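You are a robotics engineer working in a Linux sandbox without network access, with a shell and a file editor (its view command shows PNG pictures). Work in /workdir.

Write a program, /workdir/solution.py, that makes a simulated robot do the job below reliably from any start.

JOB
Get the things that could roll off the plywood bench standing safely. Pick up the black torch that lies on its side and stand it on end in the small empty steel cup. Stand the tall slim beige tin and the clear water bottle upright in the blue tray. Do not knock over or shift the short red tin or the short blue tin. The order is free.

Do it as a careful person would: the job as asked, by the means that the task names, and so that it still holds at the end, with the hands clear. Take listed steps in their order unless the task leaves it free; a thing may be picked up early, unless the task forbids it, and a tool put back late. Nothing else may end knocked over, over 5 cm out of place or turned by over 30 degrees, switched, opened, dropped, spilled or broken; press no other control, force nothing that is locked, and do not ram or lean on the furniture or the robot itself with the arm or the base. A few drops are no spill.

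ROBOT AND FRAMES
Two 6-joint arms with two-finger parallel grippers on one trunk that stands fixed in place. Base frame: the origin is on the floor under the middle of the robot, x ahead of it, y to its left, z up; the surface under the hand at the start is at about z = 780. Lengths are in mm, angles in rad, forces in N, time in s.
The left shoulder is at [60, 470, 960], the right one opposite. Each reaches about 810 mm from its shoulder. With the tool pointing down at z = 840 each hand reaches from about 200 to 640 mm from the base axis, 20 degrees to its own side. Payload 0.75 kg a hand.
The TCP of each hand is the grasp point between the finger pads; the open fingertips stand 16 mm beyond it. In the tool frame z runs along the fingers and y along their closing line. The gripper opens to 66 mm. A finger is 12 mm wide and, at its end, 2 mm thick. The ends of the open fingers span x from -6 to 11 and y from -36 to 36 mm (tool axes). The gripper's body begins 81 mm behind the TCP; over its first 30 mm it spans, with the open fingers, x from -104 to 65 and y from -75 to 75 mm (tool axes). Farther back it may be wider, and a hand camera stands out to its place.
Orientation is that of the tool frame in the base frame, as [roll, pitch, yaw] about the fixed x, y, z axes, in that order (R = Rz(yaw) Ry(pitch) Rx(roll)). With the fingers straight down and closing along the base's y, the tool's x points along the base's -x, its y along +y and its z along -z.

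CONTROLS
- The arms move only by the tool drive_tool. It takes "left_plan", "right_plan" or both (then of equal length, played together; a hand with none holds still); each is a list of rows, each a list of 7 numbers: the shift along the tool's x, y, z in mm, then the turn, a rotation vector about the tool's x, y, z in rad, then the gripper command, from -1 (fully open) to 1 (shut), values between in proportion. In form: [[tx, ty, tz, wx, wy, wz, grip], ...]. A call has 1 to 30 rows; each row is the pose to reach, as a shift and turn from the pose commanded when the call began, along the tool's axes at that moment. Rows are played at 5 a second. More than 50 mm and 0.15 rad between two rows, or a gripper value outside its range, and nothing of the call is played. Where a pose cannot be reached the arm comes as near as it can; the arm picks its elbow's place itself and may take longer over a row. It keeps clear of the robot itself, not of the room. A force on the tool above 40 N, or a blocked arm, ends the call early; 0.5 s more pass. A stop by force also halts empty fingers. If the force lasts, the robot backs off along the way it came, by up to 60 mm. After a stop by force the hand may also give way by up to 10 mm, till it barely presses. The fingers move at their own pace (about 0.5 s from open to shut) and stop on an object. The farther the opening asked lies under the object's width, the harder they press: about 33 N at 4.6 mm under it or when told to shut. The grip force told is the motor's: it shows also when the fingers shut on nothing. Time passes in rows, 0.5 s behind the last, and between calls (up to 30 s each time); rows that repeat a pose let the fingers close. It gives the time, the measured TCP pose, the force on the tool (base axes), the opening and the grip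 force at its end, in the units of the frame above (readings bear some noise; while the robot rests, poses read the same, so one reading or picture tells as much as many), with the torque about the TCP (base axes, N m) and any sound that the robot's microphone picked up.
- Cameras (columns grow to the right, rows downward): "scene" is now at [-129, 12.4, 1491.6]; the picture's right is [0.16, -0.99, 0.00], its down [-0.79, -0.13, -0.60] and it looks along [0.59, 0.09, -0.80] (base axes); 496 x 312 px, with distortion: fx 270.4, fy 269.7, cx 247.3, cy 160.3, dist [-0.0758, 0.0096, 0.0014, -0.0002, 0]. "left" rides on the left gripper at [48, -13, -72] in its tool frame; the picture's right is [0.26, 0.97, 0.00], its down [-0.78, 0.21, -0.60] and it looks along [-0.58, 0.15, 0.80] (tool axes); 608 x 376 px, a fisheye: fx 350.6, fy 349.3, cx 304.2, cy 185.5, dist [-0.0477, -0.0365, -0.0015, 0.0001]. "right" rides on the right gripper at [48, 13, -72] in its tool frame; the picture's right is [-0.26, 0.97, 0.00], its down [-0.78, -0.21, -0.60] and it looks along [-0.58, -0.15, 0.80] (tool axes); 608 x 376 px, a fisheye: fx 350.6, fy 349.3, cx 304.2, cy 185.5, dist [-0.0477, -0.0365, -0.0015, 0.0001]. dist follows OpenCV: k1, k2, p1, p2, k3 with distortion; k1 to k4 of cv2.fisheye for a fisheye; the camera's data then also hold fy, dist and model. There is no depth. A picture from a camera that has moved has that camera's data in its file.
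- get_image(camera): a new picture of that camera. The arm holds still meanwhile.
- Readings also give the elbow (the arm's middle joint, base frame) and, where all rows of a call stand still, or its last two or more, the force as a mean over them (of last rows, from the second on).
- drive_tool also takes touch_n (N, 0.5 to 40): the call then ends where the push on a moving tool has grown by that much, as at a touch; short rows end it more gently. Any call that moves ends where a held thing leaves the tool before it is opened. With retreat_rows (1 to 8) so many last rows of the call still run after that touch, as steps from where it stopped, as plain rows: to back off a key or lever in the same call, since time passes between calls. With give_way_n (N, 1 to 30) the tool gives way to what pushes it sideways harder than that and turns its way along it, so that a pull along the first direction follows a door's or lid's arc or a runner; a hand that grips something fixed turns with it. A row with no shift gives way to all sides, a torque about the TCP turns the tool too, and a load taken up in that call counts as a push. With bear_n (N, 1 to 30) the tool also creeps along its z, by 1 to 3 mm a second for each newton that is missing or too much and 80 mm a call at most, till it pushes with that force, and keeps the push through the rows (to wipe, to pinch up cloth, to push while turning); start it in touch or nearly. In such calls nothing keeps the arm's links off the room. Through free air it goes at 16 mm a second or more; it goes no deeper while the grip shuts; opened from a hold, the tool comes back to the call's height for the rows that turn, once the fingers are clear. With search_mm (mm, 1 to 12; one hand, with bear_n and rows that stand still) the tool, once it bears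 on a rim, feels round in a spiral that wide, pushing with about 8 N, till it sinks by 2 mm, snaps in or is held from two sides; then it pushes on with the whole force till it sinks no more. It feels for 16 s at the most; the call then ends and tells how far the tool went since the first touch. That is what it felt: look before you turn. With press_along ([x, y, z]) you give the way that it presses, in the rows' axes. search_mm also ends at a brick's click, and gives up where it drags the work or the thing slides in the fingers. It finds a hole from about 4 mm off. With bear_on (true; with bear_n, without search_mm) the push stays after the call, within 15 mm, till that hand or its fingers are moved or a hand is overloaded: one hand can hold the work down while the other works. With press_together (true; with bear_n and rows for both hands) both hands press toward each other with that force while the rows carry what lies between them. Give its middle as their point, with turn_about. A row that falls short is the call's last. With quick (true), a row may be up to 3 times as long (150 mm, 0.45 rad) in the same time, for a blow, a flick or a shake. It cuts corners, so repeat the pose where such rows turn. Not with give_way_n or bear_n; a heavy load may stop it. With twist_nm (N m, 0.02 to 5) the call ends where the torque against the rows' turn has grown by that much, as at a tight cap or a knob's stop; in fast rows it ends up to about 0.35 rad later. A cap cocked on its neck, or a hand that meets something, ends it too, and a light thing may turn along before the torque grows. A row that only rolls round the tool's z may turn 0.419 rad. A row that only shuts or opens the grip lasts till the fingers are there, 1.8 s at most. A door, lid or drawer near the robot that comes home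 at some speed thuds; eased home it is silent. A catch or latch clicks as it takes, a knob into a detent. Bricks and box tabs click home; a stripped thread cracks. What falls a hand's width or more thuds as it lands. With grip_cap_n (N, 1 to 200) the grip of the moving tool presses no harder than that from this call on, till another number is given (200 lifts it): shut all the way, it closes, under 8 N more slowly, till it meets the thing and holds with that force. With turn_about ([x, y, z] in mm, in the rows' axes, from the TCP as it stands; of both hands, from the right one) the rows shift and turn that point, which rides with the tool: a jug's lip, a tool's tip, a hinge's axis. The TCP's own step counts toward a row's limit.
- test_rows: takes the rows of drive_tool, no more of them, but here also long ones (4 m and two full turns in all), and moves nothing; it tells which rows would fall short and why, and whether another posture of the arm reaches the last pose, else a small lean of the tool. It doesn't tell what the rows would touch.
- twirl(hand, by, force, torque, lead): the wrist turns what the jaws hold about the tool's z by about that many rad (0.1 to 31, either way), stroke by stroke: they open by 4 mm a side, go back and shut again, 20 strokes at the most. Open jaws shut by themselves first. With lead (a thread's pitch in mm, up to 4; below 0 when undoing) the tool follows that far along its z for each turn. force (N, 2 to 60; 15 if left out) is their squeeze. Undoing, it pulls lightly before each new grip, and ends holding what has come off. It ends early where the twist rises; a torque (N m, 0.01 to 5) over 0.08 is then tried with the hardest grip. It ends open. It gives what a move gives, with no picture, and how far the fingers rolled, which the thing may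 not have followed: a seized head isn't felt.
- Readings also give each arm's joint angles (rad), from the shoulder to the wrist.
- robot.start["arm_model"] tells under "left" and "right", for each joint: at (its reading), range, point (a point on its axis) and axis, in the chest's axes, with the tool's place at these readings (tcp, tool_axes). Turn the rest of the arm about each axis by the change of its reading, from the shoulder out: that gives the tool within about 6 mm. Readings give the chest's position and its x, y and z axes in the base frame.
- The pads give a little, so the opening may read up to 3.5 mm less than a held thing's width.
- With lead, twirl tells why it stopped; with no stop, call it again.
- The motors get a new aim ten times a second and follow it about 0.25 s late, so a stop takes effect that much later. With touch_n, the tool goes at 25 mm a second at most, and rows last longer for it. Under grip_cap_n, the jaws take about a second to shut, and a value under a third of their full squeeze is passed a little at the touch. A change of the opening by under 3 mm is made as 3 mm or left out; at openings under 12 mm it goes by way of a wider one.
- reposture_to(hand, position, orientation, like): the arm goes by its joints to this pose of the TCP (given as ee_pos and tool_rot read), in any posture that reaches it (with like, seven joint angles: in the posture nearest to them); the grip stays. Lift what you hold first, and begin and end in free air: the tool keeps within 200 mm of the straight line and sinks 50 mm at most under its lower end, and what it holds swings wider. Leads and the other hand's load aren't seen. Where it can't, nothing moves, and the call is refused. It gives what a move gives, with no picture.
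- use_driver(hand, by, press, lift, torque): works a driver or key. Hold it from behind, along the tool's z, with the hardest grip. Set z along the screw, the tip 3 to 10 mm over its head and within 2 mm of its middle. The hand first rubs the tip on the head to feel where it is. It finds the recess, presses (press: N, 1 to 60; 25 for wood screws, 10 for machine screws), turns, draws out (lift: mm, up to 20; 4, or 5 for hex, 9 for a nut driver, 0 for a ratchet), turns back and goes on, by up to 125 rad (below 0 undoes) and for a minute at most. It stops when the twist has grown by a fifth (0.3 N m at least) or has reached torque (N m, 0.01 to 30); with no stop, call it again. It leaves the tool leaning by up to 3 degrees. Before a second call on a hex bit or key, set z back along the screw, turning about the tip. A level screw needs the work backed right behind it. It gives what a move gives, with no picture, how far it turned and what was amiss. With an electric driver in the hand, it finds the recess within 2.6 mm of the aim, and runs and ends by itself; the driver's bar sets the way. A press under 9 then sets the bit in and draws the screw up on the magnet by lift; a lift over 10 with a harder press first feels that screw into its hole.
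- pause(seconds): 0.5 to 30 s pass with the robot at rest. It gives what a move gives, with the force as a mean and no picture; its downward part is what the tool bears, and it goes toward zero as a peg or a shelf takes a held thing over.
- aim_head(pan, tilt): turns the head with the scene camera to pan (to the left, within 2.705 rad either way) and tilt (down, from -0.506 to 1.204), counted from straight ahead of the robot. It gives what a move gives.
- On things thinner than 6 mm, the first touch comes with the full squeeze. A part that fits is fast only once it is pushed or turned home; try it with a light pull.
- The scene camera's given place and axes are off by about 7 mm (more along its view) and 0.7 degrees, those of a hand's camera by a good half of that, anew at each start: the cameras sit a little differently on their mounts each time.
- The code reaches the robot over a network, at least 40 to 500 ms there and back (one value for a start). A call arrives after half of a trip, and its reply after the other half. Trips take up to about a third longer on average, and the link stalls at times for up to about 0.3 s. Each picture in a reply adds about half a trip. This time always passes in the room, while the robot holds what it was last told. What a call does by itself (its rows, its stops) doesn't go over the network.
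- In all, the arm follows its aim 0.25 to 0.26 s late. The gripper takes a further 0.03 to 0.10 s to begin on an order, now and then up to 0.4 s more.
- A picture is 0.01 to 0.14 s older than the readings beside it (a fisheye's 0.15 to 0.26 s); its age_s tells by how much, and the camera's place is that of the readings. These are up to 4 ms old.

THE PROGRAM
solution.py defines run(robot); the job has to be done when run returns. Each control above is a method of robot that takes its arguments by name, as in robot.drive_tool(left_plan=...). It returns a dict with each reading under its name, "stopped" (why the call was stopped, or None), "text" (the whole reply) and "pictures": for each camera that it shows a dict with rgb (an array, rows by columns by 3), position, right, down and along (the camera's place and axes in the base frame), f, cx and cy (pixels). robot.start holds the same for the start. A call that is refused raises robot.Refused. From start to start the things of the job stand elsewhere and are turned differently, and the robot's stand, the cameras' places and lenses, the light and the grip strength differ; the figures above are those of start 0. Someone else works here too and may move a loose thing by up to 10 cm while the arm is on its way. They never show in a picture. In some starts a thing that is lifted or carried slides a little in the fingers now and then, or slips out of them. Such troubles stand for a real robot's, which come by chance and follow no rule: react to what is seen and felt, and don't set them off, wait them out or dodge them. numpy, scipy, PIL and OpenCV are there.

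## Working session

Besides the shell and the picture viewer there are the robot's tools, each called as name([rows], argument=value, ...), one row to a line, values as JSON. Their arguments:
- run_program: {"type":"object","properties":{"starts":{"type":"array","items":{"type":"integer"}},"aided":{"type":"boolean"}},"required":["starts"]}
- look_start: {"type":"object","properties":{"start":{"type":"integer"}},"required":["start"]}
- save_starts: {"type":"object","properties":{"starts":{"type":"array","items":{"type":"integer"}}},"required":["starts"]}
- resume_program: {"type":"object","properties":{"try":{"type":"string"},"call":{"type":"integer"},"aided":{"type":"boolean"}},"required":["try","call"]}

Start 0 reads:
clock: 0.0
left_ee_pos: [276.6, 89.3, 1080.3]
left_tool_rot: [3.131, -0.005, 3.14]
left_force: [0.1, 1.6, 0.1]
left_ft_torque: [-0.03, 0.02, 0.0]
left_gripper_width: 66.1
left_grip_force: 0.1
left_joint angles: [1.054, 0.297, 0.0, 1.105, 0.0, 1.752, 1.052]
left_elbow: [130.9, 344.1, 1230.1]
right_ee_pos: [309.6, -172.5, 1088.3]
right_tool_rot: [-3.133, -0.005, -3.14]
right_force: [0.3, -0.1, 0.7]
right_ft_torque: [-0.07, 0.0, 0.01]
right_gripper_width: 66.1
right_grip_force: 0.1
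right_joint angles: [0.873, 0.112, 0.0, 1.337, 0.0, 1.703, 0.869]
right_elbow: [120.0, -398.9, 1251.1]
chest position: [-0.1, -0.1, 960.0]
chest axes: [[1.0, 0.0, 0.0], [0.0, 1.0, 0.0], [0.0, 0.0, 1.0]]
head pan, tilt: [0.159, 0.925]
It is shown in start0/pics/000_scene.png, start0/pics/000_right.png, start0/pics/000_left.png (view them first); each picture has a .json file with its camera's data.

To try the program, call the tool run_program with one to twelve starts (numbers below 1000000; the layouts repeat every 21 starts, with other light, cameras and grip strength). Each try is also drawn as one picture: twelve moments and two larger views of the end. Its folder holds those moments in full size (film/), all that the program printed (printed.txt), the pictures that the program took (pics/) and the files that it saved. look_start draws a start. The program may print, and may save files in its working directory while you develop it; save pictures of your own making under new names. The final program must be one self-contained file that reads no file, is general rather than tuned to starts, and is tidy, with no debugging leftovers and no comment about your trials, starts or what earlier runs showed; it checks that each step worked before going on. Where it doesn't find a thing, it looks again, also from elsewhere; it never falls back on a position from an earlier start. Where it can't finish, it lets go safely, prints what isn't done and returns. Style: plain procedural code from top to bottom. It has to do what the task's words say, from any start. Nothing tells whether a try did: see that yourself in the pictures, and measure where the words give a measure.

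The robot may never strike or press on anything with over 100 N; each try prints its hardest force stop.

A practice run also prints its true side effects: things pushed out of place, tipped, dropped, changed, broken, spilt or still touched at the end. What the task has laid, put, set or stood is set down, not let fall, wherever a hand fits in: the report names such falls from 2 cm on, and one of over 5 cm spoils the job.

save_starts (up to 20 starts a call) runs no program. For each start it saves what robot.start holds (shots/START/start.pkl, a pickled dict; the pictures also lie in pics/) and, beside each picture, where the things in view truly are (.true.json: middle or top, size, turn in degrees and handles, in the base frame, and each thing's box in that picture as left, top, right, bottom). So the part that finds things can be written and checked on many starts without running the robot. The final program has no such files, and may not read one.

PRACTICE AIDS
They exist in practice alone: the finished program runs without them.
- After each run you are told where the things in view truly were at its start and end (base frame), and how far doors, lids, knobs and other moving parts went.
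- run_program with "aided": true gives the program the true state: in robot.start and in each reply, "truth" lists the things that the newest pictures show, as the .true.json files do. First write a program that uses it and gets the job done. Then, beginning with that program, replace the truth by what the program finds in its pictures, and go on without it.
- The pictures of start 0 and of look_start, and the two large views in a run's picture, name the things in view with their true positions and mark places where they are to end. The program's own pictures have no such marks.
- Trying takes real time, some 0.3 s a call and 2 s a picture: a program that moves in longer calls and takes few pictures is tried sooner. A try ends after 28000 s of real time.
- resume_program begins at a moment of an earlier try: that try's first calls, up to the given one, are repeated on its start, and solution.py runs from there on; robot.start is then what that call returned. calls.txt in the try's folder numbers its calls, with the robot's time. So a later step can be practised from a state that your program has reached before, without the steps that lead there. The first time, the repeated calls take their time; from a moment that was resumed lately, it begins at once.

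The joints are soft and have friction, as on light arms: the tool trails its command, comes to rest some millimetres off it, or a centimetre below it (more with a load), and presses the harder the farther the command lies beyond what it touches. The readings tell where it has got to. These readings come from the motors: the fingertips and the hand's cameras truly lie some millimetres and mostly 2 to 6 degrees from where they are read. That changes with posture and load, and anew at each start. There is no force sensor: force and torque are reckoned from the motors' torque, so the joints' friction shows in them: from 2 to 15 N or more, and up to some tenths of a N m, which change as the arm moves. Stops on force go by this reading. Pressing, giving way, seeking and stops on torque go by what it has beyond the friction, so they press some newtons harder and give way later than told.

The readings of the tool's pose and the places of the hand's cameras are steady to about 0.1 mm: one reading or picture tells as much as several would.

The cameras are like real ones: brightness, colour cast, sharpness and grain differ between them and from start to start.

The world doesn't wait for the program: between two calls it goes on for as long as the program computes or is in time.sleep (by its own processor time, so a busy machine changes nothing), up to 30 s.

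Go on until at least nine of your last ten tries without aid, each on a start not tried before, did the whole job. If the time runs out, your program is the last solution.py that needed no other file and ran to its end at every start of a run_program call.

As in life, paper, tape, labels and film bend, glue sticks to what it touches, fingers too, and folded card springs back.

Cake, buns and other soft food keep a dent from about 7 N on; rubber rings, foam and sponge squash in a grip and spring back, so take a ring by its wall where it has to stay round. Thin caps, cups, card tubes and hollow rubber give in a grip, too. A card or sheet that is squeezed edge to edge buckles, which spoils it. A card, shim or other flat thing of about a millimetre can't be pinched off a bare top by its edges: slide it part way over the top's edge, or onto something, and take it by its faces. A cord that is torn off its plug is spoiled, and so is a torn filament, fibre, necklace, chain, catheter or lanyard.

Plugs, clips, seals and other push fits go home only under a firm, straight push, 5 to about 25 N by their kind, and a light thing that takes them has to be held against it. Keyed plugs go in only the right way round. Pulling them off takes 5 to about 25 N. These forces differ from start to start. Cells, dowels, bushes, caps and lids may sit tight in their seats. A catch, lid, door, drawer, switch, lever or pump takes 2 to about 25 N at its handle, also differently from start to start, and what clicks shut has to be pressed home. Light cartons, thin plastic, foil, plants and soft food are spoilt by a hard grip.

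```bash
cd /workdir; ls -laR . | head -50; cat start0/pics/*.json; nproc; python3 -c "import cv2, scipy, numpy; print(cv2.__version__, scipy.__version__, numpy.__version__)"
```

```text
.:
total 16
drwxr-xr-x  4 agent agent 4096 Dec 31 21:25 .
drwxr-xr-x 22 root  root  4096 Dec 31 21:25 ..
drwxr-xr-x  2 agent agent 4096 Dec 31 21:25 pics
drwxr-xr-x  3 agent agent 4096 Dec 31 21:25 start0

./pics:
total 8
drwxr-xr-x 2 agent agent 4096 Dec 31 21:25 .
drwxr-xr-x 4 agent agent 4096 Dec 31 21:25 ..

./start0:
total 12
drwxr-xr-x 3 agent agent 4096 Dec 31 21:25 .
drwxr-xr-x 4 agent agent 4096 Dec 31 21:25 ..
drwxr-xr-x 2 agent agent 4096 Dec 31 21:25 pics

./start0/pics:
total 944
drwxr-xr-x 2 agent agent   4096 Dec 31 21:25 .
drwxr-xr-x 3 agent agent   4096 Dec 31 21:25 ..
-rw-r--r-- 1 agent agent    273 Jan  1  1970 000_left.json
-rw-r--r-- 1 agent agent 334464 Jan  1  1970 000_left.png
-rw-r--r-- 1 agent agent    274 Jan  1  1970 000_right.json
-rw-r--r-- 1 agent agent 368232 Jan  1  1970 000_right.png
-rw-r--r-- 1 agent agent    275 Jan  1  1970 000_scene.json
-rw-r--r-- 1 agent agent 240496 Jan  1  1970 000_scene.png
{"position": [229.9, 75.6, 1152.6], "right": [-0.2542, 0.9671, 0.0106], "down": [0.7794, 0.1983, 0.5943], "along": [0.5726, 0.1592, -0.8041], "f": 350.6, "cx": 304.2, "cy": 185.5, "fy": 349.3, "dist": [-0.0477, -0.0365, -0.0015, 0.0001], "model": "fisheye", "age_s": 0.203}{"position": [260.9, -158.8, 1161.6], "right": [0.2546, 0.967, -0.011], "down": [0.7797, -0.1986, 0.5939], "along": [0.572, -0.1598, -0.8045], "f": 350.6, "cx": 304.2, "cy": 185.5, "fy": 349.3, "dist": [-0.0477, -0.0365, -0.0015, 0.0001], "model": "fisheye", "age_s": 0.191}{"position": [-129.0, 12.4, 1491.6], "right": [0.1576, -0.9875, 0.0], "down": [-0.7891, -0.1259, -0.6012], "along": [0.5937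, 0.0947, -0.7991], "f": 270.4, "cx": 247.3, "cy": 160.3, "fy": 269.7, "dist": [-0.0758, 0.0096, 0.0014, -0.0002, 0], "model": "radial", "age_s": 0.045}2
4.12.0 1.16.1 2.3.5
```

View /workdir/start0/pics/000_scene.png

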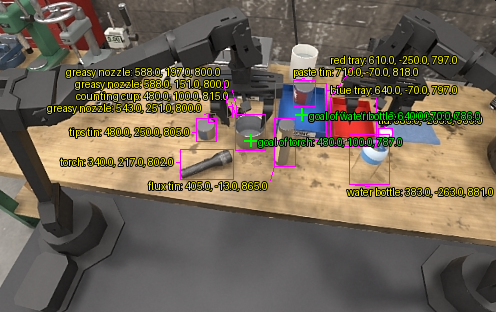

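View /workdir/start0/pics/000_right.png

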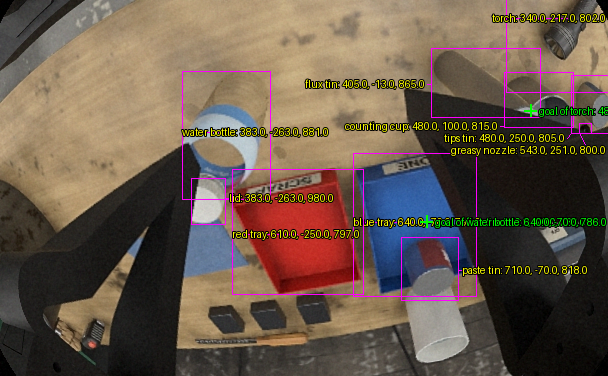

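View /workdir/start0/pics/000_left.png

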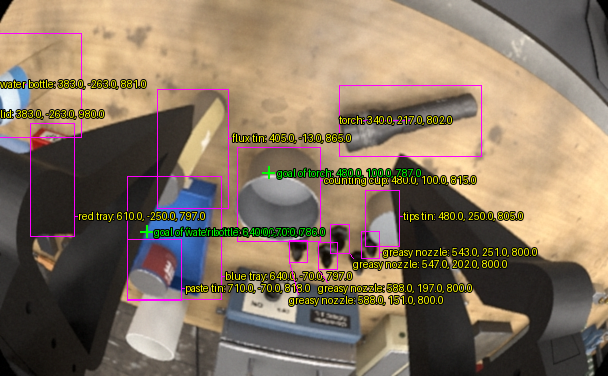

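save_starts(starts=[0,1,2,3,4,5,6,7,8,9,10,11,12,13,14,15,16,17,18,19])

```text
shots/0: start.pkl, pics/000_scene.true.json, pics/000_right.true.json, pics/000_left.true.json
shots/1: start.pkl, pics/000_scene.true.json, pics/000_right.true.json, pics/000_left.true.json
shots/2: start.pkl, pics/000_scene.true.json, pics/000_right.true.json, pics/000_left.true.json
shots/3: start.pkl, pics/000_scene.true.json, pics/000_right.true.json, pics/000_left.true.json
shots/4: start.pkl, pics/000_scene.true.json, pics/000_right.true.json, pics/000_left.true.json
shots/5: start.pkl, pics/000_scene.true.json, pics/000_right.true.json, pics/000_left.true.json
shots/6: start.pkl, pics/000_scene.true.json, pics/000_right.true.json, pics/000_left.true.json
shots/7: start.pkl, pics/000_scene.true.json, pics/000_right.true.json, pics/000_left.true.json
shots/8: start.pkl, pics/000_scene.true.json, pics/000_right.true.json, pics/000_left.true.json
shots/9: start.pkl, pics/000_scene.true.json, pics/000_right.true.json, pics/000_left.true.json
shots/10: start.pkl, pics/000_scene.true.json, pics/000_right.true.json, pics/000_left.true.json
shots/11: start.pkl, pics/000_scene.true.json, pics/000_right.true.json, pics/000_left.true.json
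shots/12: start.pkl, pics/000_scene.true.json, pics/000_right.true.json, pics/000_left.true.json
shots/13: start.pkl, pics/000_scene.true.json, pics/000_right.true.json, pics/000_left.true.json
shots/14: start.pkl, pics/000_scene.true.json, pics/000_right.true.json, pics/000_left.true.json
shots/15: start.pkl, pics/000_scene.true.json, pics/000_right.true.json, pics/000_left.true.json
shots/16: start.pkl, pics/000_scene.true.json, pics/000_right.true.json, pics/000_left.true.json
shots/17: start.pkl, pics/000_scene.true.json, pics/000_right.true.json, pics/000_left.true.json
shots/18: start.pkl, pics/000_scene.true.json, pics/000_right.true.json, pics/000_left.true.json
shots/19: start.pkl, pics/000_scene.true.json, pics/000_right.true.json, pics/000_left.true.json
```

```bash
cd /workdir; ls -R shots/0; cat shots/0/pics/000_scene.true.json; python3 -c "
import pickle,pprint
d=pickle.load(open('shots/0/start.pkl','rb'))
for k,v in d.items():
    if k=='pictures':
        for c,p in v.items(): print(c,{a:(b if a!='rgb' else b.shape) for a,b in p.items()})
    else: print(k,':'); pprint.pprint(v,width=200)
"
```

```text
shots/0:
pics
start.pkl

shots/0/pics:
000_left.json
000_left.png
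000_left.true.json
000_right.json
000_right.png
000_right.true.json
000_scene.json
000_scene.png
000_scene.true.json
{"time_s": 0.0, "things": [{"name": "torch", "centre": [340.0, 217.0, 802.0], "size": [167.0, 44.0, 44.0], "yaw": -57.0, "tilt": 0, "foot_top_z": [780.0, 824.0], "handles": [[327.0, 236.0, 798.0]], "box": [180, 149, 233, 179]}, {"name": "counting cup", "centre": [480.0, 100.0, 815.0], "size": [100.0, 98.0, 70.0], "yaw": -180.0, "tilt": 0, "foot_top_z": [780.0, 850.0], "box": [235, 114, 265, 150]}, {"name": "flux tin", "centre": [405.0, -13.0, 865.0], "size": [42.0, 42.0, 170.0], "yaw": 133.0, "tilt": 0, "foot_top_z": [780.0, 950.0], "box": [274, 118, 295, 166]}, {"name": "blue tray", "centre": [640.0, -70.0, 797.0], "size": [170.0, 240.0, 35.0], "yaw": -90.0, "tilt": 0, "foot_top_z": [780.0, 815.0], "box": [275, 83, 326, 140]}, {"name": "water bottle", "centre": [383.0, -263.0, 881.0], "size": [64.0, 64.0, 203.0], "yaw": 79.0, "tilt": 0, "foot_top_z": [780.0, 983.0], "box": [349, 134, 389, 184]}, {"name": "paste tin", "centre": [710.0, -70.0, 818.0], "size": [68.0, 68.0, 70.0], "yaw": -180.0, "tilt": 0, "foot_top_z": [783.0, 853.0], "box": [293, 80, 315, 106]}, {"name": "lid", "centre": [383.0, -263.0, 980.0], "size": [32.0, 32.0, 12.0], "yaw": 79.0, "tilt": 0, "foot_top_z": [974.0, 986.0], "box": [378, 128, 392, 139]}, {"name": "tips tin", "centre": [480.0, 250.0, 805.0], "size": [58.0, 58.0, 50.0], "yaw": -180.0, "tilt": 0, "foot_top_z": [780.0, 830.0], "box": [196, 118, 216, 141]}, {"name": "greasy nozzle", "centre": [547.0, 202.0, 800.0], "size": [26.0, 30.0, 40.0], "yaw": -66.0, "tilt": 0, "foot_top_z": [780.0, 820.0]}, {"name": "greasy nozzle", "centre": [543.0, 251.0, 800.0], "size": [26.0, 30.0, 40.0], "yaw": -58.0, "tilt": 0, "foot_top_z": [780.0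, 820.0], "box": [208, 113, 215, 122]}, {"name": "red tray", "centre": [610.0, -250.0, 797.0], "size": [140.0, 200.0, 35.0], "yaw": -90.0, "tilt": 0, "foot_top_z": [780.0, 815.0], "box": [330, 97, 376, 146]}, {"name": "greasy nozzle", "centre": [588.0, 151.0, 800.0], "size": [26.0, 30.0, 40.0], "yaw": -2.0, "tilt": 0, "foot_top_z": [780.0, 820.0], "box": [236, 107, 245, 117]}, {"name": "greasy nozzle", "centre": [588.0, 197.0, 800.0], "size": [26.0, 30.0, 40.0], "yaw": 119.0, "tilt": 0, "foot_top_z": [780.0, 820.0], "box": [227, 106, 232, 117]}]}stopped :
None
text :
('clock: 0.0\n'
 'left_ee_pos: [276.6, 89.3, 1080.3]\n'
 'left_tool_rot: [3.131, -0.005, 3.14]\n'
 'left_force: [0.1, 1.6, 0.1]\n'
 'left_ft_torque: [-0.03, 0.02, 0.0]\n'
 'left_gripper_width: 66.1\n'
 'left_grip_force: 0.1\n'
 'left_joint angles: [1.054, 0.297, 0.0, 1.105, 0.0, 1.752, 1.052]\n'
 'left_elbow: [130.9, 344.1, 1230.1]\n'
 'right_ee_pos: [309.6, -172.5, 1088.3]\n'
 'right_tool_rot: [-3.133, -0.005, -3.14]\n'
 'right_force: [0.3, -0.1, 0.7]\n'
 'right_ft_torque: [-0.07, 0.0, 0.01]\n'
 'right_gripper_width: 66.1\n'
 'right_grip_force: 0.1\n'
 'right_joint angles: [0.873, 0.112, 0.0, 1.337, 0.0, 1.703, 0.869]\n'
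 'right_elbow: [120.0, -398.9, 1251.1]\n'
 'chest position: [-0.1, -0.1, 960.0]\n'
 'chest axes: [[1.0, 0.0, 0.0], [0.0, 1.0, 0.0], [0.0, 0.0, 1.0]]\n'
 'head pan, tilt: [0.159, 0.925]')
clock :
0.0
left_ee_pos :
[276.6, 89.3, 1080.3]
left_tool_rot :
[3.131, -0.005, 3.14]
left_force :
[0.1, 1.6, 0.1]
left_ft_torque :
[-0.03, 0.02, 0.0]
left_gripper_width :
66.1
left_grip_force :
0.1
left_joint angles :
[1.054, 0.297, 0.0, 1.105, 0.0, 1.752, 1.052]
left_elbow :
[130.9, 344.1, 1230.1]
right_ee_pos :
[309.6, -172.5, 1088.3]
right_tool_rot :
[-3.133, -0.005, -3.14]
right_force :
[0.3, -0.1, 0.7]
right_ft_torque :
[-0.07, 0.0, 0.01]
right_gripper_width :
66.1
right_grip_force :
0.1
right_joint angles :
[0.873, 0.112, 0.0, 1.337, 0.0, 1.703, 0.869]
right_elbow :
[120.0, -398.9, 1251.1]
chest position :
[-0.1, -0.1, 960.0]
chest axes :
[[1.0, 0.0, 0.0], [0.0, 1.0, 0.0], [0.0, 0.0, 1.0]]
head pan, tilt :
[0.159, 0.925]
scene {'position': array([-129. ,   12.4, 1491.6]), 'right': array([ 0.1576, -0.9875,  0.    ]), 'down': array([-0.7891, -0.1259, -0.6012]), 'along': array([ 0.5937,  0.0947, -0.7991]), 'f': 270.4, 'cx': 247.3, 'cy': 160.3, 'fy': 269.7, 'dist': array([-0.0758,  0.0096,  0.0014, -0.0002,  0.    ]), 'model': 'radial', 'age_s': 0.045, 'rgb': (312, 496, 3)}
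right {'position': array([ 260.9, -158.8, 1161.6]), 'right': array([ 0.2546,  0.967 , -0.011 ]), 'down': array([ 0.7797, -0.1986,  0.5939]), 'along': array([ 0.572 , -0.1598, -0.8045]), 'f': 350.6, 'cx': 304.2, 'cy': 185.5, 'fy': 349.3, 'dist': array([-0.0477, -0.0365, -0.0015,  0.0001]), 'model': 'fisheye', 'age_s': 0.191, 'rgb': (376, 608, 3)}
left {'position': array([ 229.9,   75.6, 1152.6]), 'right': array([-0.2542,  0.9671,  0.0106]), 'down': array([0.7794, 0.1983, 0.5943]), 'along': array([ 0.5726,  0.1592, -0.8041]), 'f': 350.6, 'cx': 304.2, 'cy': 185.5, 'fy': 349.3, 'dist': array([-0.0477, -0.0365, -0.0015,  0.0001]), 'model': 'fisheye', 'age_s': 0.203, 'rgb': (376, 608, 3)}
arm_model :
{'left': {'at': [1.05366, 0.29653, 0.0, 1.10497, -0.00017, 1.75249, 1.05191],
          'axis': [[0.0, 0.0, -1.0], [0.8692, 0.4945, 0.0], [0.0, 0.0, 0.0], [0.8692, 0.4945, 0.0], [-0.4874, 0.8568, -0.1686], [0.8692, 0.4945, 0.0001], [0.0059, -0.0107, 0.9999]],
          'point': [[60.0, 470.0, -48.0], [60.0, 470.0, 0.0], [60.0, 470.0, 0.0], [131.5, 344.3, 269.5], [229.0, 173.0, 303.2], [277.7, 87.3, 320.1], [277.1, 88.4, 215.4]],
          'range': [[-3.05433, 3.05433], [-1.81514, 1.22173], [0.0, 0.0], [0.03491, 3.10669], [-3.05433, 3.05433], [-1.8326, 2.19911], [-3.05433, 3.05433]],
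          'slides': [False, False, False, False, False, False, False],
          'tcp': [276.6, 89.4, 120.4],
          'tool_axes': [[-1.0, 0.0009, 0.0052], [0.001, 0.9999, 0.0107], [-0.0051, 0.0107, -0.9999]]},
 'right': {'at': [0.87319, 0.11188, 0.0, 1.33657, -0.00035, 1.70379, 0.86987],
           'axis': [[0.0, 0.0, 1.0], [-0.7663, 0.6424, 0.0], [0.0, 0.0, 0.0], [-0.7663, 0.6424, 0.0], [0.6376, 0.7606, 0.1219], [-0.7663, 0.6425, -0.0004], [-0.0066, -0.0085, -0.9999]],
           'point': [[60.0, -470.0, -48.1], [60.0, -470.0, 0.0], [60.0, -470.0, 0.0], [119.5, -399.0, 291.5], [247.1, -246.9, 315.9], [310.8, -170.8, 328.1], [310.1, -171.7, 223.3]],
           'range': [[-3.05433, 3.05433], [-1.81514, 1.22173], [0.0, 0.0], [0.03491, 3.10669], [-3.05433, 3.05433], [-1.8326, 2.19911], [-3.05433, 3.05433]],
           'slides': [False, False, False, False, False, False, False],
           'tcp': [309.6, -172.5, 128.3],
           'tool_axes': [[-1.0, -0.0024, 0.0059], [-0.0025, 1.0, -0.0085], [-0.0058, -0.0085, -0.9999]]}}
```

save_starts(starts=[20,21,22,23,24,25,26,27,28,29,30,31,32,33,34,35,36,37,38,39])

```text
shots/20: start.pkl, pics/000_scene.true.json, pics/000_right.true.json, pics/000_left.true.json
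shots/21: start.pkl, pics/000_scene.true.json, pics/000_right.true.json, pics/000_left.true.json
shots/22: start.pkl, pics/000_scene.true.json, pics/000_right.true.json, pics/000_left.true.json
shots/23: start.pkl, pics/000_scene.true.json, pics/000_right.true.json, pics/000_left.true.json
shots/24: start.pkl, pics/000_scene.true.json, pics/000_right.true.json, pics/000_left.true.json
shots/25: start.pkl, pics/000_scene.true.json, pics/000_right.true.json, pics/000_left.true.json
shots/26: start.pkl, pics/000_scene.true.json, pics/000_right.true.json, pics/000_left.true.json
shots/27: start.pkl, pics/000_scene.true.json, pics/000_right.true.json, pics/000_left.true.json
shots/28: start.pkl, pics/000_scene.true.json, pics/000_right.true.json, pics/000_left.true.json
shots/29: start.pkl, pics/000_scene.true.json, pics/000_right.true.json, pics/000_left.true.json
shots/30: start.pkl, pics/000_scene.true.json, pics/000_right.true.json, pics/000_left.true.json
shots/31: start.pkl, pics/000_scene.true.json, pics/000_right.true.json, pics/000_left.true.json
shots/32: start.pkl, pics/000_scene.true.json, pics/000_right.true.json, pics/000_left.true.json
shots/33: start.pkl, pics/000_scene.true.json, pics/000_right.true.json, pics/000_left.true.json
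shots/34: start.pkl, pics/000_scene.true.json, pics/000_right.true.json, pics/000_left.true.json
shots/35: start.pkl, pics/000_scene.true.json, pics/000_right.true.json, pics/000_left.true.json
shots/36: start.pkl, pics/000_scene.true.json, pics/000_right.true.json, pics/000_left.true.json
shots/37: start.pkl, pics/000_scene.true.json, pics/000_right.true.json, pics/000_left.true.json
shots/38: start.pkl, pics/000_scene.true.json, pics/000_right.true.json, pics/000_left.true.json
shots/39: start.pkl, pics/000_scene.true.json, pics/000_right.true.json, pics/000_left.true.json
```

```bash
cd /workdir; cat > show.py <<'E'
import json,pickle,sys,numpy as np
for s in map(int,sys.argv[1:]):
    d=pickle.load(open(f'shots/{s}/start.pkl','rb'))
    T={}
    for c in ['scene','left','right']:
        for t in json.load(open(f'shots/{s}/pics/000_{c}.true.json'))['things']:
            T[(t['name'],tuple(t['centre']))]=t
    print('==',s,d['left_ee_pos'],d['right_ee_pos'],d['chest position'],d['head pan, tilt'],d['pictures']['scene']['position'])
    for k in sorted(T):
        t=T[k]
        if 'nozzle' in k[0] or k[0]=='lid': continue
        print('   ',t['name'],t['centre'],t['size'],t['yaw'],t['tilt'],t.get('handles',''))
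E
python3 show.py $(seq 0 22)
```

```text
== 0 [276.6, 89.3, 1080.3] [309.6, -172.5, 1088.3] [-0.1, -0.1, 960.0] [0.159, 0.925] [-129.    12.4 1491.6]
    blue tray [640.0, -70.0, 797.0] [170.0, 240.0, 35.0] -90.0 0 
    counting cup [480.0, 100.0, 815.0] [100.0, 98.0, 70.0] -180.0 0 
    flux tin [405.0, -13.0, 865.0] [42.0, 42.0, 170.0] 133.0 0 
    paste tin [710.0, -70.0, 818.0] [68.0, 68.0, 70.0] -180.0 0 
    red tray [610.0, -250.0, 797.0] [140.0, 200.0, 35.0] -90.0 0 
    tips tin [480.0, 250.0, 805.0] [58.0, 58.0, 50.0] -180.0 0 
    torch [340.0, 217.0, 802.0] [167.0, 44.0, 44.0] -57.0 0 [[327.0, 236.0, 798.0]]
    water bottle [383.0, -263.0, 881.0] [64.0, 64.0, 203.0] 79.0 0 
== 1 [335.2, 113.0, 1035.6] [269.2, -108.2, 1068.2] [0.1, -0.0, 959.9] [0.049, 0.862] [-124.3    4.  1496.7]
    blue tray [640.0, -70.0, 797.0] [170.0, 240.0, 35.0] -90.0 0 
    counting cup [388.0, 181.0, 815.0] [100.0, 98.0, 70.0] -92.0 0 
    flux tin [388.0, 7.0, 865.0] [42.0, 42.0, 170.0] -27.0 0 
    paste tin [710.0, -70.0, 818.0] [68.0, 68.0, 70.0] -180.0 0 
    tips tin [480.0, 250.0, 805.0] [58.0, 58.0, 50.0] -180.0 0 
    torch [274.0, 44.0, 802.0] [167.0, 44.0, 44.0] -92.0 0 [[274.0, 67.0, 798.0]]Traceback (most recent call last):
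  File "/workdir/show.py", line 12, in <module>
    print('   ',t['name'],t['centre'],t['size'],t['yaw'],t['tilt'],t.get('handles',''))
                                      ~^^^^^^^^
KeyError: 'size'
```

```bash
cd /workdir; cat > show.py <<'E'
import json,pickle,sys,numpy as np
for s in map(int,sys.argv[1:]):
    d=pickle.load(open(f'shots/{s}/start.pkl','rb'))
    T={}
    for c in ['scene','left','right']:
        for t in json.load(open(f'shots/{s}/pics/000_{c}.true.json'))['things']:
            k=(t['name'],tuple(t.get('centre',[])))
            if k not in T or 'size' in t: T[k]=t
    print('==',s,d['left_ee_pos'],d['right_ee_pos'],d['chest position'],d['head pan, tilt'],d['pictures']['scene']['position'])
    for k in sorted(T):
        t=T[k]
        if 'nozzle' in k[0] or k[0]=='lid': continue
        if 'size' not in t: print('    ??',t); continue
        print('   ',t['name'],t['centre'],t['size'],t['yaw'],t['tilt'],t.get('handles',''))
E
python3 show.py $(seq 0 23)
```

```text
== 0 [276.6, 89.3, 1080.3] [309.6, -172.5, 1088.3] [-0.1, -0.1, 960.0] [0.159, 0.925] [-129.    12.4 1491.6]
    blue tray [640.0, -70.0, 797.0] [170.0, 240.0, 35.0] -90.0 0 
    counting cup [480.0, 100.0, 815.0] [100.0, 98.0, 70.0] -180.0 0 
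    flux tin [405.0, -13.0, 865.0] [42.0, 42.0, 170.0] 133.0 0 
    paste tin [710.0, -70.0, 818.0] [68.0, 68.0, 70.0] -180.0 0 
    red tray [610.0, -250.0, 797.0] [140.0, 200.0, 35.0] -90.0 0 
    tips tin [480.0, 250.0, 805.0] [58.0, 58.0, 50.0] -180.0 0 
    torch [340.0, 217.0, 802.0] [167.0, 44.0, 44.0] -57.0 0 [[327.0, 236.0, 798.0]]
    water bottle [383.0, -263.0, 881.0] [64.0, 64.0, 203.0] 79.0 0 
== 1 [335.2, 113.0, 1035.6] [269.2, -108.2, 1068.2] [0.1, -0.0, 959.9] [0.049, 0.862] [-124.3    4.  1496.7]
    blue tray [640.0, -70.0, 797.0] [170.0, 240.0, 35.0] -90.0 0 
    counting cup [388.0, 181.0, 815.0] [100.0, 98.0, 70.0] -92.0 0 
    flux tin [388.0, 7.0, 865.0] [42.0, 42.0, 170.0] -27.0 0 
    paste tin [710.0, -70.0, 818.0] [68.0, 68.0, 70.0] -180.0 0 
    tips tin [480.0, 250.0, 805.0] [58.0, 58.0, 50.0] -180.0 0 
    torch [274.0, 44.0, 802.0] [167.0, 44.0, 44.0] -92.0 0 [[274.0, 67.0, 798.0]]
    ?? {'name': 'ultrasonic cleaner power switch', 'centre': [659.0, 135.0, 830.0], 'handles': [[652.0, 135.0, 830.0]], 'moves': 'turns', 'axis': [1.0, 0.0, 0.0], 'pivot': [675.0, 135.0, 830.0], 'now': 0.0, 'shut_open': [0.0, 90.0]}
    water bottle [313.0, -228.0, 881.0] [64.0, 64.0, 203.0] -102.0 0 
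== 2 [349.9, 57.4, 1035.0] [311.7, -167.9, 1058.3] [-0.0, 0.0, 960.1] [-0.445, 0.935] [-136.3  -33.7 1490.8]
    blue tray [640.0, -120.0, 797.0] [170.0, 240.0, 35.0] -90.0 0 
    counting cup [480.0, 50.0, 815.0] [100.0, 98.0, 70.0] -180.0 0 
    flux tin [475.0, -58.0, 865.0] [42.0, 42.0, 170.0] -148.0 0 
    paste tin [710.0, -120.0, 818.0] [68.0, 68.0, 70.0] -180.0 0 
    red tray [610.0, -300.0, 797.0] [140.0, 200.0, 35.0] -90.0 0 
    tips tin [480.0, 200.0, 805.0] [58.0, 58.0, 50.0] -180.0 0 
    torch [330.0, 12.0, 802.0] [167.0, 44.0, 44.0] -154.0 0 [[351.0, 23.0, 798.0]]
    ?? {'name': 'ultrasonic cleaner power switch', 'centre': [659.0, 85.0, 830.0], 'handles': [[652.0, 85.0, 830.0]], 'moves': 'turns', 'axis': [1.0, 0.0, 0.0], 'pivot': [675.0, 85.0, 830.0], 'now': 0.0, 'shut_open': [0.0, 90.0], 'box': [112, 112, 123, 121]}
    water bottle [334.0, -312.0, 881.0] [64.0, 64.0, 203.0] -158.0 0 
== 3 [330.4, 127.6, 1035.2] [309.0, -173.1, 1112.6] [0.0, -0.1, 959.9] [-0.361, 0.922] [-132.8  -28.  1491.9]
    blue tray [640.0, -70.0, 797.0] [170.0, 240.0, 35.0] -90.0 0 
    counting cup [480.0, 100.0, 815.0] [100.0, 98.0, 70.0] -180.0 0 
    flux tin [451.0, 8.0, 865.0] [42.0, 42.0, 170.0] -28.0 0 
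    paste tin [710.0, -70.0, 818.0] [68.0, 68.0, 70.0] -180.0 0 
    red tray [610.0, -250.0, 797.0] [140.0, 200.0, 35.0] -90.0 0 
    tips tin [480.0, 250.0, 805.0] [58.0, 58.0, 50.0] -180.0 0 
    torch [370.0, 146.0, 802.0] [167.0, 44.0, 44.0] -101.0 0 [[374.0, 169.0, 798.0]]
    ?? {'name': 'ultrasonic cleaner power switch', 'centre': [659.0, 135.0, 830.0], 'handles': [[652.0, 135.0, 830.0]], 'moves': 'turns', 'axis': [1.0, 0.0, 0.0], 'pivot': [675.0, 135.0, 830.0], 'now': 0.0, 'shut_open': [0.0, 90.0]}
    water bottle [420.0, -299.0, 881.0] [64.0, 64.0, 203.0] 158.0 0 
== 4 [283.2, 63.5, 1058.3] [316.7, -158.0, 1036.6] [-0.0, 0.1, 960.0] [0.105, 0.92] [-128.     8.3 1492.1]
    blue tray [628.0, -74.0, 797.0] [170.0, 240.0, 35.0] -89.0 0 
    counting cup [435.0, -23.0, 815.0] [100.0, 98.0, 70.0] -7.0 0 
    flux tin [320.0, -9.0, 865.0] [42.0, 42.0, 170.0] 75.0 0 
    paste tin [698.0, -72.0, 818.0] [68.0, 68.0, 70.0] -179.0 0 
    red tray [610.0, -250.0, 797.0] [140.0, 200.0, 35.0] -90.0 0 
    tips tin [480.0, 250.0, 805.0] [58.0, 58.0, 50.0] 180.0 0 
    torch [307.0, 184.0, 802.0] [167.0, 44.0, 44.0] -29.0 0 [[286.0, 194.0, 798.0]]
    ?? {'name': 'ultrasonic cleaner power switch', 'centre': [659.0, 135.0, 830.0], 'handles': [[652.0, 135.0, 830.0]], 'moves': 'turns', 'axis': [1.0, 0.0, 0.0], 'pivot': [675.0, 135.0, 830.0], 'now': 0.0, 'shut_open': [0.0, 90.0]}
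    water bottle [415.0, -228.0, 881.0] [64.0, 64.0, 203.0] -15.0 0 
== 5 [341.2, 95.1, 1035.6] [314.1, -165.4, 1113.7] [-0.0, 0.0, 960.0] [0.091, 0.75] [-118.5    8.1 1506.4]
    blue tray [655.0, -62.0, 797.0] [170.0, 240.0, 35.0] -97.0 0 
    counting cup [480.0, 100.0, 815.0] [100.0, 98.0, 70.0] -180.0 0 
    flux tin [464.0, -75.0, 865.0] [42.0, 42.0, 170.0] 145.0 0 
    paste tin [725.0, -70.0, 818.0] [68.0, 68.0, 70.0] 173.0 0 
    tips tin [480.0, 250.0, 805.0] [58.0, 58.0, 50.0] -180.0 0 
    torch [326.0, 0.0, 802.0] [167.0, 44.0, 44.0] 150.0 0 [[347.0, -11.0, 798.0]]
    ?? {'name': 'ultrasonic cleaner power switch', 'centre': [659.0, 135.0, 830.0], 'handles': [[652.0, 135.0, 830.0]], 'moves': 'turns', 'axis': [1.0, 0.0, 0.0], 'pivot': [675.0, 135.0, 830.0], 'now': 0.0, 'shut_open': [0.0, 90.0]}
    water bottle [379.0, -228.0, 881.0] [64.0, 64.0, 203.0] 21.0 0 
== 6 [327.9, 132.9, 1035.8] [403.7, -239.6, 1036.3] [-0.1, -0.1, 959.9] [-0.241, 0.997] [-134.9  -17.7 1486.1]
    blue tray [640.0, -70.0, 797.0] [170.0, 240.0, 35.0] -90.0 0 
    counting cup [480.0, 100.0, 815.0] [100.0, 98.0, 70.0] -180.0 0 
    flux tin [474.0, -61.0, 865.0] [42.0, 42.0, 170.0] 138.0 0 
    paste tin [710.0, -70.0, 818.0] [68.0, 68.0, 70.0] -180.0 0 
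    red tray [610.0, -250.0, 797.0] [140.0, 200.0, 35.0] -90.0 0 
    tips tin [480.0, 250.0, 805.0] [58.0, 58.0, 50.0] -180.0 0 
    torch [350.0, 139.0, 802.0] [167.0, 44.0, 44.0] 111.0 0 [[359.0, 118.0, 798.0]]
    ?? {'name': 'ultrasonic cleaner power switch', 'centre': [659.0, 135.0, 830.0], 'handles': [[652.0, 135.0, 830.0]], 'moves': 'turns', 'axis': [1.0, 0.0, 0.0], 'pivot': [675.0, 135.0, 830.0], 'now': 0.0, 'shut_open': [0.0, 90.0]}
    water bottle [295.0, -192.0, 881.0] [64.0, 64.0, 203.0] 60.0 0 
== 7 [325.1, 139.6, 1036.6] [330.1, -127.6, 1035.5] [-0.0, -0.1, 960.0] [-0.19, 0.808] [-122.6  -16.3 1501.3]
    blue tray [640.0, -70.0, 797.0] [170.0, 240.0, 35.0] -90.0 0 
    counting cup [480.0, 100.0, 815.0] [100.0, 98.0, 70.0] 180.0 0 
    flux tin [382.0, -24.0, 865.0] [42.0, 42.0, 170.0] 32.0 0 
    paste tin [710.0, -70.0, 818.0] [68.0, 68.0, 70.0] 180.0 0 
    red tray [610.0, -250.0, 797.0] [140.0, 200.0, 35.0] -90.0 0 
    tips tin [480.0, 250.0, 805.0] [58.0, 58.0, 50.0] 180.0 0 
    torch [262.0, 142.0, 802.0] [167.0, 44.0, 44.0] -115.0 0 [[271.0, 163.0, 798.0]]
    ?? {'name': 'ultrasonic cleaner power switch', 'centre': [659.0, 135.0, 830.0], 'handles': [[652.0, 135.0, 830.0]], 'moves': 'turns', 'axis': [1.0, 0.0, 0.0], 'pivot': [675.0, 135.0, 830.0], 'now': 0.0, 'shut_open': [0.0, 90.0], 'box': [157, 137, 164, 147]}
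    water bottle [383.0, -196.0, 881.0] [64.0, 64.0, 203.0] -158.0 0 
== 8 [327.0, 136.9, 1036.2] [322.9, -144.3, 1035.9] [0.1, 0.0, 960.0] [-0.346, 0.86] [-128.9  -28.  1496.9]
    blue tray [640.0, -70.0, 797.0] [170.0, 240.0, 35.0] -90.0 0 
    counting cup [480.0, 100.0, 815.0] [100.0, 98.0, 70.0] -180.0 0 
    flux tin [358.0, -70.0, 865.0] [42.0, 42.0, 170.0] -60.0 0 
    paste tin [710.0, -70.0, 818.0] [68.0, 68.0, 70.0] -180.0 0 
    red tray [610.0, -250.0, 797.0] [140.0, 200.0, 35.0] -90.0 0 
    tips tin [480.0, 250.0, 805.0] [58.0, 58.0, 50.0] -180.0 0 
    torch [334.0, 64.0, 802.0] [167.0, 44.0, 44.0] 51.0 0 [[320.0, 46.0, 798.0]]
    ?? {'name': 'ultrasonic cleaner power switch', 'centre': [659.0, 135.0, 830.0], 'handles': [[652.0, 135.0, 830.0]], 'moves': 'turns', 'axis': [1.0, 0.0, 0.0], 'pivot': [675.0, 135.0, 830.0], 'now': 0.0, 'shut_open': [0.0, 90.0]}
    water bottle [450.0, -125.0, 881.0] [64.0, 64.0, 203.0] 148.0 0 
== 9 [327.5, 135.5, 1035.3] [262.3, -123.0, 1098.3] [-0.1, 0.1, 960.1] [-0.12, 0.681] [-115.7  -11.  1512.6]
    blue tray [640.0, -70.0, 797.0] [170.0, 240.0, 35.0] -90.0 0 
    counting cup [480.0, 100.0, 815.0] [100.0, 98.0, 70.0] 180.0 0 
    flux tin [454.0, 5.0, 865.0] [42.0, 42.0, 170.0] 3.0 0 
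    magnetised punch [570.0, 422.0, 802.0] [27.0, 27.0, 45.0] -83.0 0 
    paste tin [710.0, -70.0, 818.0] [68.0, 68.0, 70.0] 180.0 0 
    tips tin [480.0, 250.0, 805.0] [58.0, 58.0, 50.0] 180.0 0 
    torch [373.0, 91.0, 802.0] [167.0, 44.0, 44.0] 92.0 0 [[374.0, 68.0, 798.0]]
    ?? {'name': 'ultrasonic cleaner power switch', 'centre': [659.0, 135.0, 830.0], 'handles': [[652.0, 135.0, 830.0]], 'moves': 'turns', 'axis': [1.0, 0.0, 0.0], 'pivot': [675.0, 135.0, 830.0], 'now': 0.0, 'shut_open': [0.0, 90.0]}
    water bottle [412.0, -111.0, 881.0] [64.0, 64.0, 203.0] -106.0 0 
== 10 [283.5, 60.7, 1068.3] [300.2, -186.5, 1123.4] [-0.1, 0.0, 960.0] [-0.124, 0.948] [-130.    -9.6 1490. ]
    blue tray [640.0, -120.0, 797.0] [170.0, 240.0, 35.0] -90.0 0 
    counting cup [423.0, -13.0, 815.0] [100.0, 98.0, 70.0] 80.0 0 
    flux tin [320.0, -52.0, 865.0] [42.0, 42.0, 170.0] 49.0 0 
    paste tin [710.0, -120.0, 818.0] [68.0, 68.0, 70.0] 180.0 0 
    tips tin [480.0, 200.0, 805.0] [58.0, 58.0, 50.0] 180.0 0 
    torch [317.0, 176.0, 802.0] [167.0, 44.0, 44.0] -146.0 0 [[336.0, 189.0, 798.0]]
    ?? {'name': 'ultrasonic cleaner power switch', 'centre': [659.0, 85.0, 830.0], 'handles': [[652.0, 85.0, 830.0]], 'moves': 'turns', 'axis': [1.0, 0.0, 0.0], 'pivot': [675.0, 85.0, 830.0], 'now': 0.0, 'shut_open': [0.0, 90.0]}
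    water bottle [404.0, -331.0, 881.0] [64.0, 64.0, 203.0] -13.0 0 
== 11 [266.6, 115.1, 1100.9] [367.0, -199.9, 1036.3] [-0.1, -0.0, 960.0] [-0.091, 0.888] [-126.    -7.4 1494.5]
    blue tray [640.0, -70.0, 797.0] [170.0, 240.0, 35.0] -90.0 0 
    counting cup [480.0, 100.0, 815.0] [100.0, 98.0, 70.0] -180.0 0 
    flux tin [339.0, -96.0, 865.0] [42.0, 42.0, 170.0] -41.0 0 
    paste tin [710.0, -70.0, 818.0] [68.0, 68.0, 70.0] -180.0 0 
    red tray [610.0, -250.0, 797.0] [140.0, 200.0, 35.0] -90.0 0 
    ?? {'name': 'shop rag', 'centre': [612.0, -460.0, 781.0], 'corners': [[562.0, -564.0, 781.0], [671.0, -555.0, 781.0], [659.0, -355.0, 781.0], [550.0, -364.0, 781.0]], 'top_z': 788.0, 'own_corners': [[659.0, -355.0, 781.0], [658.0, -357.0, 783.0], [668.0, -556.0, 783.0], [671.0, -555.0, 781.0]], 'lies_open': 0.52, 'box': [322, 109, 385, 134]}
    tips tin [480.0, 250.0, 805.0] [58.0, 58.0, 50.0] -180.0 0 
    torch [312.0, 2.0, 802.0] [167.0, 44.0, 44.0] -159.0 0 [[334.0, 11.0, 798.0]]
    water bottle [417.0, -117.0, 881.0] [64.0, 64.0, 203.0] -94.0 0 
== 12 [267.8, 111.6, 1084.7] [311.7, -168.4, 1081.7] [-0.1, 0.1, 960.1] [-0.168, 0.768] [-120.2  -14.6 1504.8]
    blue tray [640.0, -70.0, 797.0] [170.0, 240.0, 35.0] -90.0 0 
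    counting cup [480.0, 100.0, 815.0] [100.0, 98.0, 70.0] 180.0 0 
    flux tin [347.0, -108.0, 865.0] [42.0, 42.0, 170.0] 0.0 0 
    paste tin [710.0, -70.0, 818.0] [68.0, 68.0, 70.0] 180.0 0 
    red tray [610.0, -250.0, 797.0] [140.0, 200.0, 35.0] -90.0 0 
    tips tin [480.0, 250.0, 805.0] [58.0, 58.0, 50.0] 180.0 0 
    torch [337.0, 130.0, 802.0] [167.0, 44.0, 44.0] 54.0 0 [[324.0, 111.0, 798.0]]
    water bottle [344.0, -223.0, 881.0] [64.0, 64.0, 203.0] 57.0 0 
== 13 [267.4, 113.1, 1096.5] [324.4, -143.0, 1058.8] [0.1, 0.1, 960.0] [-0.002, 0.941] [-1.2900e+02 -1.0000e-01  1.4904e+03]
    blue tray [640.0, -70.0, 797.0] [170.0, 240.0, 35.0] -90.0 0 
    counting cup [480.0, 100.0, 815.0] [100.0, 98.0, 70.0] 180.0 0 
    flux tin [466.0, -44.0, 865.0] [42.0, 42.0, 170.0] -88.0 0 
    paste tin [710.0, -70.0, 818.0] [68.0, 68.0, 70.0] 180.0 0 
    red tray [610.0, -250.0, 797.0] [140.0, 200.0, 35.0] -90.0 0 
    tips tin [480.0, 250.0, 805.0] [58.0, 58.0, 50.0] 180.0 0 
    torch [331.0, 27.0, 802.0] [167.0, 44.0, 44.0] -161.0 0 [[353.0, 35.0, 798.0]]
    water bottle [358.0, -116.0, 881.0] [64.0, 64.0, 203.0] -162.0 0 
== 14 [282.7, 64.6, 1077.8] [341.8, -240.8, 1098.2] [0.1, 0.2, 960.0] [0.229, 0.773] [-121.5   20.  1504.4]
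    blue tray [640.0, -120.0, 797.0] [170.0, 240.0, 35.0] -90.0 0 
    counting cup [480.0, 50.0, 815.0] [100.0, 98.0, 70.0] 180.0 0 
    flux tin [409.0, -60.0, 865.0] [42.0, 42.0, 170.0] 160.0 0 
    paste tin [710.0, -120.0, 818.0] [68.0, 68.0, 70.0] 180.0 0 
    red tray [610.0, -300.0, 797.0] [140.0, 200.0, 35.0] -90.0 0 
    tips tin [480.0, 200.0, 805.0] [58.0, 58.0, 50.0] 180.0 0 
    torch [331.0, 67.0, 802.0] [167.0, 44.0, 44.0] -144.0 0 [[350.0, 81.0, 798.0]]
    water bottle [382.0, -154.0, 881.0] [64.0, 64.0, 203.0] -106.0 0 
== 15 [339.3, 102.1, 1035.0] [315.7, -160.1, 1036.6] [0.0, 0.1, 960.0] [-0.073, 0.939] [-129.    -5.7 1490.6]
    blue tray [640.0, -70.0, 797.0] [170.0, 240.0, 35.0] -90.0 0 
    counting cup [480.0, 100.0, 815.0] [100.0, 98.0, 70.0] -180.0 0 
    flux tin [327.0, -51.0, 865.0] [42.0, 42.0, 170.0] 33.0 0 
    paste tin [710.0, -70.0, 818.0] [68.0, 68.0, 70.0] -180.0 0 
    red tray [610.0, -250.0, 797.0] [140.0, 200.0, 35.0] -90.0 0 
    tips tin [480.0, 250.0, 805.0] [58.0, 58.0, 50.0] -180.0 0 
    torch [334.0, 154.0, 802.0] [167.0, 44.0, 44.0] -81.0 0 [[330.0, 177.0, 798.0]]
    ?? {'name': 'ultrasonic cleaner power switch', 'centre': [659.0, 135.0, 830.0], 'handles': [[652.0, 135.0, 830.0]], 'moves': 'turns', 'axis': [1.0, 0.0, 0.0], 'pivot': [675.0, 135.0, 830.0], 'now': 0.0, 'shut_open': [0.0, 90.0], 'box': [187, 94, 195, 100]}
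    water bottle [279.0, -163.0, 881.0] [64.0, 64.0, 203.0] 19.0 0 
== 16 [280.2, 75.4, 1081.3] [317.6, -155.6, 1036.8] [0.2, 0.1, 959.8] [0.11, 0.806] [-121.5    9.5 1501.4]
    blue tray [640.0, -70.0, 797.0] [170.0, 240.0, 35.0] -90.0 0 
    counting cup [389.0, 113.0, 815.0] [100.0, 98.0, 70.0] -4.0 0 
    flux tin [315.0, 1.0, 865.0] [42.0, 42.0, 170.0] -165.0 0 
    paste tin [710.0, -70.0, 818.0] [68.0, 68.0, 70.0] -180.0 0 
    red tray [610.0, -250.0, 797.0] [140.0, 200.0, 35.0] -90.0 0 
    tips tin [480.0, 250.0, 805.0] [58.0, 58.0, 50.0] -180.0 0 
    torch [264.0, 146.0, 802.0] [167.0, 44.0, 44.0] 84.0 0 [[262.0, 123.0, 798.0]]
    water bottle [435.0, -261.0, 881.0] [64.0, 64.0, 203.0] -96.0 0 
== 17 [270.5, 105.7, 1081.1] [331.0, -125.4, 1035.5] [-0.1, -0.0, 960.1] [0.225, 0.956] [-132.    17.2 1489.1]
    blue tray [640.0, -70.0, 797.0] [170.0, 240.0, 35.0] -90.0 0 
    counting cup [480.0, 100.0, 815.0] [100.0, 98.0, 70.0] -180.0 0 
    flux tin [476.0, -137.0, 865.0] [42.0, 42.0, 170.0] 18.0 0 
    paste tin [710.0, -70.0, 818.0] [68.0, 68.0, 70.0] -180.0 0 
    red tray [610.0, -250.0, 797.0] [140.0, 200.0, 35.0] -90.0 0 
    tips tin [480.0, 250.0, 805.0] [58.0, 58.0, 50.0] -180.0 0 
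    torch [259.0, 116.0, 802.0] [167.0, 44.0, 44.0] 99.0 0 [[263.0, 93.0, 798.0]]
    water bottle [326.0, -108.0, 881.0] [64.0, 64.0, 203.0] 52.0 0 
== 18 [344.2, 85.2, 1035.4] [264.0, -119.0, 1078.6] [0.2, -0.0, 959.8] [-0.148, 0.897] [-127.2  -11.9 1493.9]
    blue tray [640.0, -70.0, 797.0] [170.0, 240.0, 35.0] -90.0 0 
    counting cup [456.0, -21.0, 815.0] [100.0, 98.0, 70.0] 180.0 0 
    flux tin [427.0, -133.0, 865.0] [42.0, 42.0, 170.0] 84.0 0 
    paste tin [710.0, -70.0, 818.0] [68.0, 68.0, 70.0] -180.0 0 
    tips tin [480.0, 250.0, 805.0] [58.0, 58.0, 50.0] -180.0 0 
    torch [298.0, 181.0, 802.0] [167.0, 44.0, 44.0] -129.0 0 [[312.0, 200.0, 798.0]]
    ?? {'name': 'ultrasonic cleaner power switch', 'centre': [659.0, 135.0, 830.0], 'handles': [[652.0, 135.0, 830.0]], 'moves': 'turns', 'axis': [1.0, 0.0, 0.0], 'pivot': [675.0, 135.0, 830.0], 'now': 0.0, 'shut_open': [0.0, 90.0]}
    water bottle [342.0, -81.0, 881.0] [64.0, 64.0, 203.0] -93.0 0 
== 19 [287.7, 42.0, 1091.1] [312.5, -167.5, 1109.8] [0.0, -0.0, 960.1] [-0.183, 1.002] [-134.3  -13.4 1485.8]
    blue tray [640.0, -120.0, 797.0] [170.0, 240.0, 35.0] -90.0 0 
    counting cup [446.0, 70.0, 815.0] [100.0, 98.0, 70.0] -50.0 0 
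    flux tin [339.0, -126.0, 865.0] [42.0, 42.0, 170.0] 138.0 0 
    paste tin [710.0, -120.0, 818.0] [68.0, 68.0, 70.0] 180.0 0 
    tips tin [480.0, 200.0, 805.0] [58.0, 58.0, 50.0] 180.0 0 
    torch [277.0, 0.0, 802.0] [167.0, 44.0, 44.0] 145.0 0 [[297.0, -13.0, 798.0]]
    water bottle [426.0, -160.0, 881.0] [64.0, 64.0, 203.0] -107.0 0 
== 20 [267.3, 113.6, 1069.5] [363.2, -207.5, 1036.7] [-0.0, 0.0, 959.9] [0.023, 0.993] [-132.5    1.8 1486.4]
    blue tray [640.0, -70.0, 797.0] [170.0, 240.0, 35.0] -90.0 0 
    counting cup [480.0, 100.0, 815.0] [100.0, 98.0, 70.0] 180.0 0 
    flux tin [479.0, -16.0, 865.0] [42.0, 42.0, 170.0] -112.0 0 
    paste tin [710.0, -70.0, 818.0] [68.0, 68.0, 70.0] 180.0 0 
    red tray [610.0, -250.0, 797.0] [140.0, 200.0, 35.0] -90.0 0 
    ?? {'name': 'shop rag', 'centre': [612.0, -460.0, 781.0], 'corners': [[561.0, -565.0, 781.0], [670.0, -555.0, 781.0], [659.0, -356.0, 781.0], [550.0, -364.0, 781.0]], 'top_z': 788.0, 'own_corners': [[659.0, -356.0, 781.0], [658.0, -357.0, 783.0], [668.0, -556.0, 783.0], [670.0, -555.0, 781.0]], 'lies_open': 0.52, 'box': [334, 97, 388, 117]}
    tips tin [480.0, 250.0, 805.0] [58.0, 58.0, 50.0] 180.0 0 
    torch [334.0, 125.0, 802.0] [167.0, 44.0, 44.0] 139.0 0 [[352.0, 110.0, 798.0]]
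    water bottle [441.0, -201.0, 881.0] [64.0, 64.0, 203.0] -143.0 0 
== 21 [324.7, 142.5, 1035.6] [317.2, -158.6, 1065.8] [0.0, 0.1, 959.9] [-0.099, 0.981] [-132.    -7.4 1487.4]
    blue tray [640.0, -70.0, 797.0] [170.0, 240.0, 35.0] -90.0 0 
    counting cup [480.0, 100.0, 815.0] [100.0, 98.0, 70.0] 180.0 0 
    flux tin [405.0, -13.0, 865.0] [42.0, 42.0, 170.0] 133.0 0 
    paste tin [710.0, -70.0, 818.0] [68.0, 68.0, 70.0] 180.0 0 
    red tray [610.0, -250.0, 797.0] [140.0, 200.0, 35.0] -90.0 0 
    tips tin [480.0, 250.0, 805.0] [58.0, 58.0, 50.0] 180.0 0 
    torch [340.0, 217.0, 802.0] [167.0, 44.0, 44.0] -57.0 0 [[327.0, 236.0, 798.0]]
    ?? {'name': 'ultrasonic cleaner power switch', 'centre': [659.0, 135.0, 830.0], 'handles': [[652.0, 135.0, 830.0]], 'moves': 'turns', 'axis': [1.0, 0.0, 0.0], 'pivot': [675.0, 135.0, 830.0], 'now': 0.0, 'shut_open': [0.0, 90.0]}
    water bottle [383.0, -263.0, 881.0] [64.0, 64.0, 203.0] 79.0 0 
== 22 [342.8, 87.4, 1035.6] [270.9, -103.6, 1102.7] [0.2, -0.0, 960.2] [-0.213, 0.789] [-122.1  -18.4 1502.9]
    blue tray [640.0, -70.0, 797.0] [170.0, 240.0, 35.0] -90.0 0 
    counting cup [388.0, 181.0, 815.0] [100.0, 98.0, 70.0] -92.0 0 
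    flux tin [388.0, 7.0, 865.0] [42.0, 42.0, 170.0] -27.0 0 
    paste tin [710.0, -70.0, 818.0] [68.0, 68.0, 70.0] 180.0 0 
    tips tin [480.0, 250.0, 805.0] [58.0, 58.0, 50.0] 180.0 0 
    torch [274.0, 44.0, 802.0] [167.0, 44.0, 44.0] -92.0 0 [[274.0, 67.0, 798.0]]
    ?? {'name': 'ultrasonic cleaner power switch', 'centre': [659.0, 135.0, 830.0], 'handles': [[652.0, 135.0, 830.0]], 'moves': 'turns', 'axis': [1.0, 0.0, 0.0], 'pivot': [675.0, 135.0, 830.0], 'now': 0.0, 'shut_open': [0.0, 90.0]}
    water bottle [313.0, -228.0, 881.0] [64.0, 64.0, 203.0] -102.0 0 
== 23 [346.6, 74.4, 1035.1] [351.9, -226.7, 1069.9] [0.0, 0.0, 959.9] [-0.276, 0.941] [-131.9  -21.3 1490.5]
    blue tray [640.0, -120.0, 797.0] [170.0, 240.0, 35.0] -90.0 0 
    counting cup [480.0, 50.0, 815.0] [100.0, 98.0, 70.0] -180.0 0 
    flux tin [475.0, -58.0, 865.0] [42.0, 42.0, 170.0] -148.0 0 
    paste tin [710.0, -120.0, 818.0] [68.0, 68.0, 70.0] -180.0 0 
    red tray [610.0, -300.0, 797.0] [140.0, 200.0, 35.0] -90.0 0 
    tips tin [480.0, 200.0, 805.0] [58.0, 58.0, 50.0] -180.0 0 
    torch [330.0, 12.0, 802.0] [167.0, 44.0, 44.0] -154.0 0 [[351.0, 23.0, 798.0]]
    ?? {'name': 'ultrasonic cleaner power switch', 'centre': [659.0, 85.0, 830.0], 'handles': [[652.0, 85.0, 830.0]], 'moves': 'turns', 'axis': [1.0, 0.0, 0.0], 'pivot': [675.0, 85.0, 830.0], 'now': 0.0, 'shut_open': [0.0, 90.0], 'box': [153, 101, 161, 109]}
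    water bottle [334.0, -312.0, 881.0] [64.0, 64.0, 203.0] -158.0 0 
```

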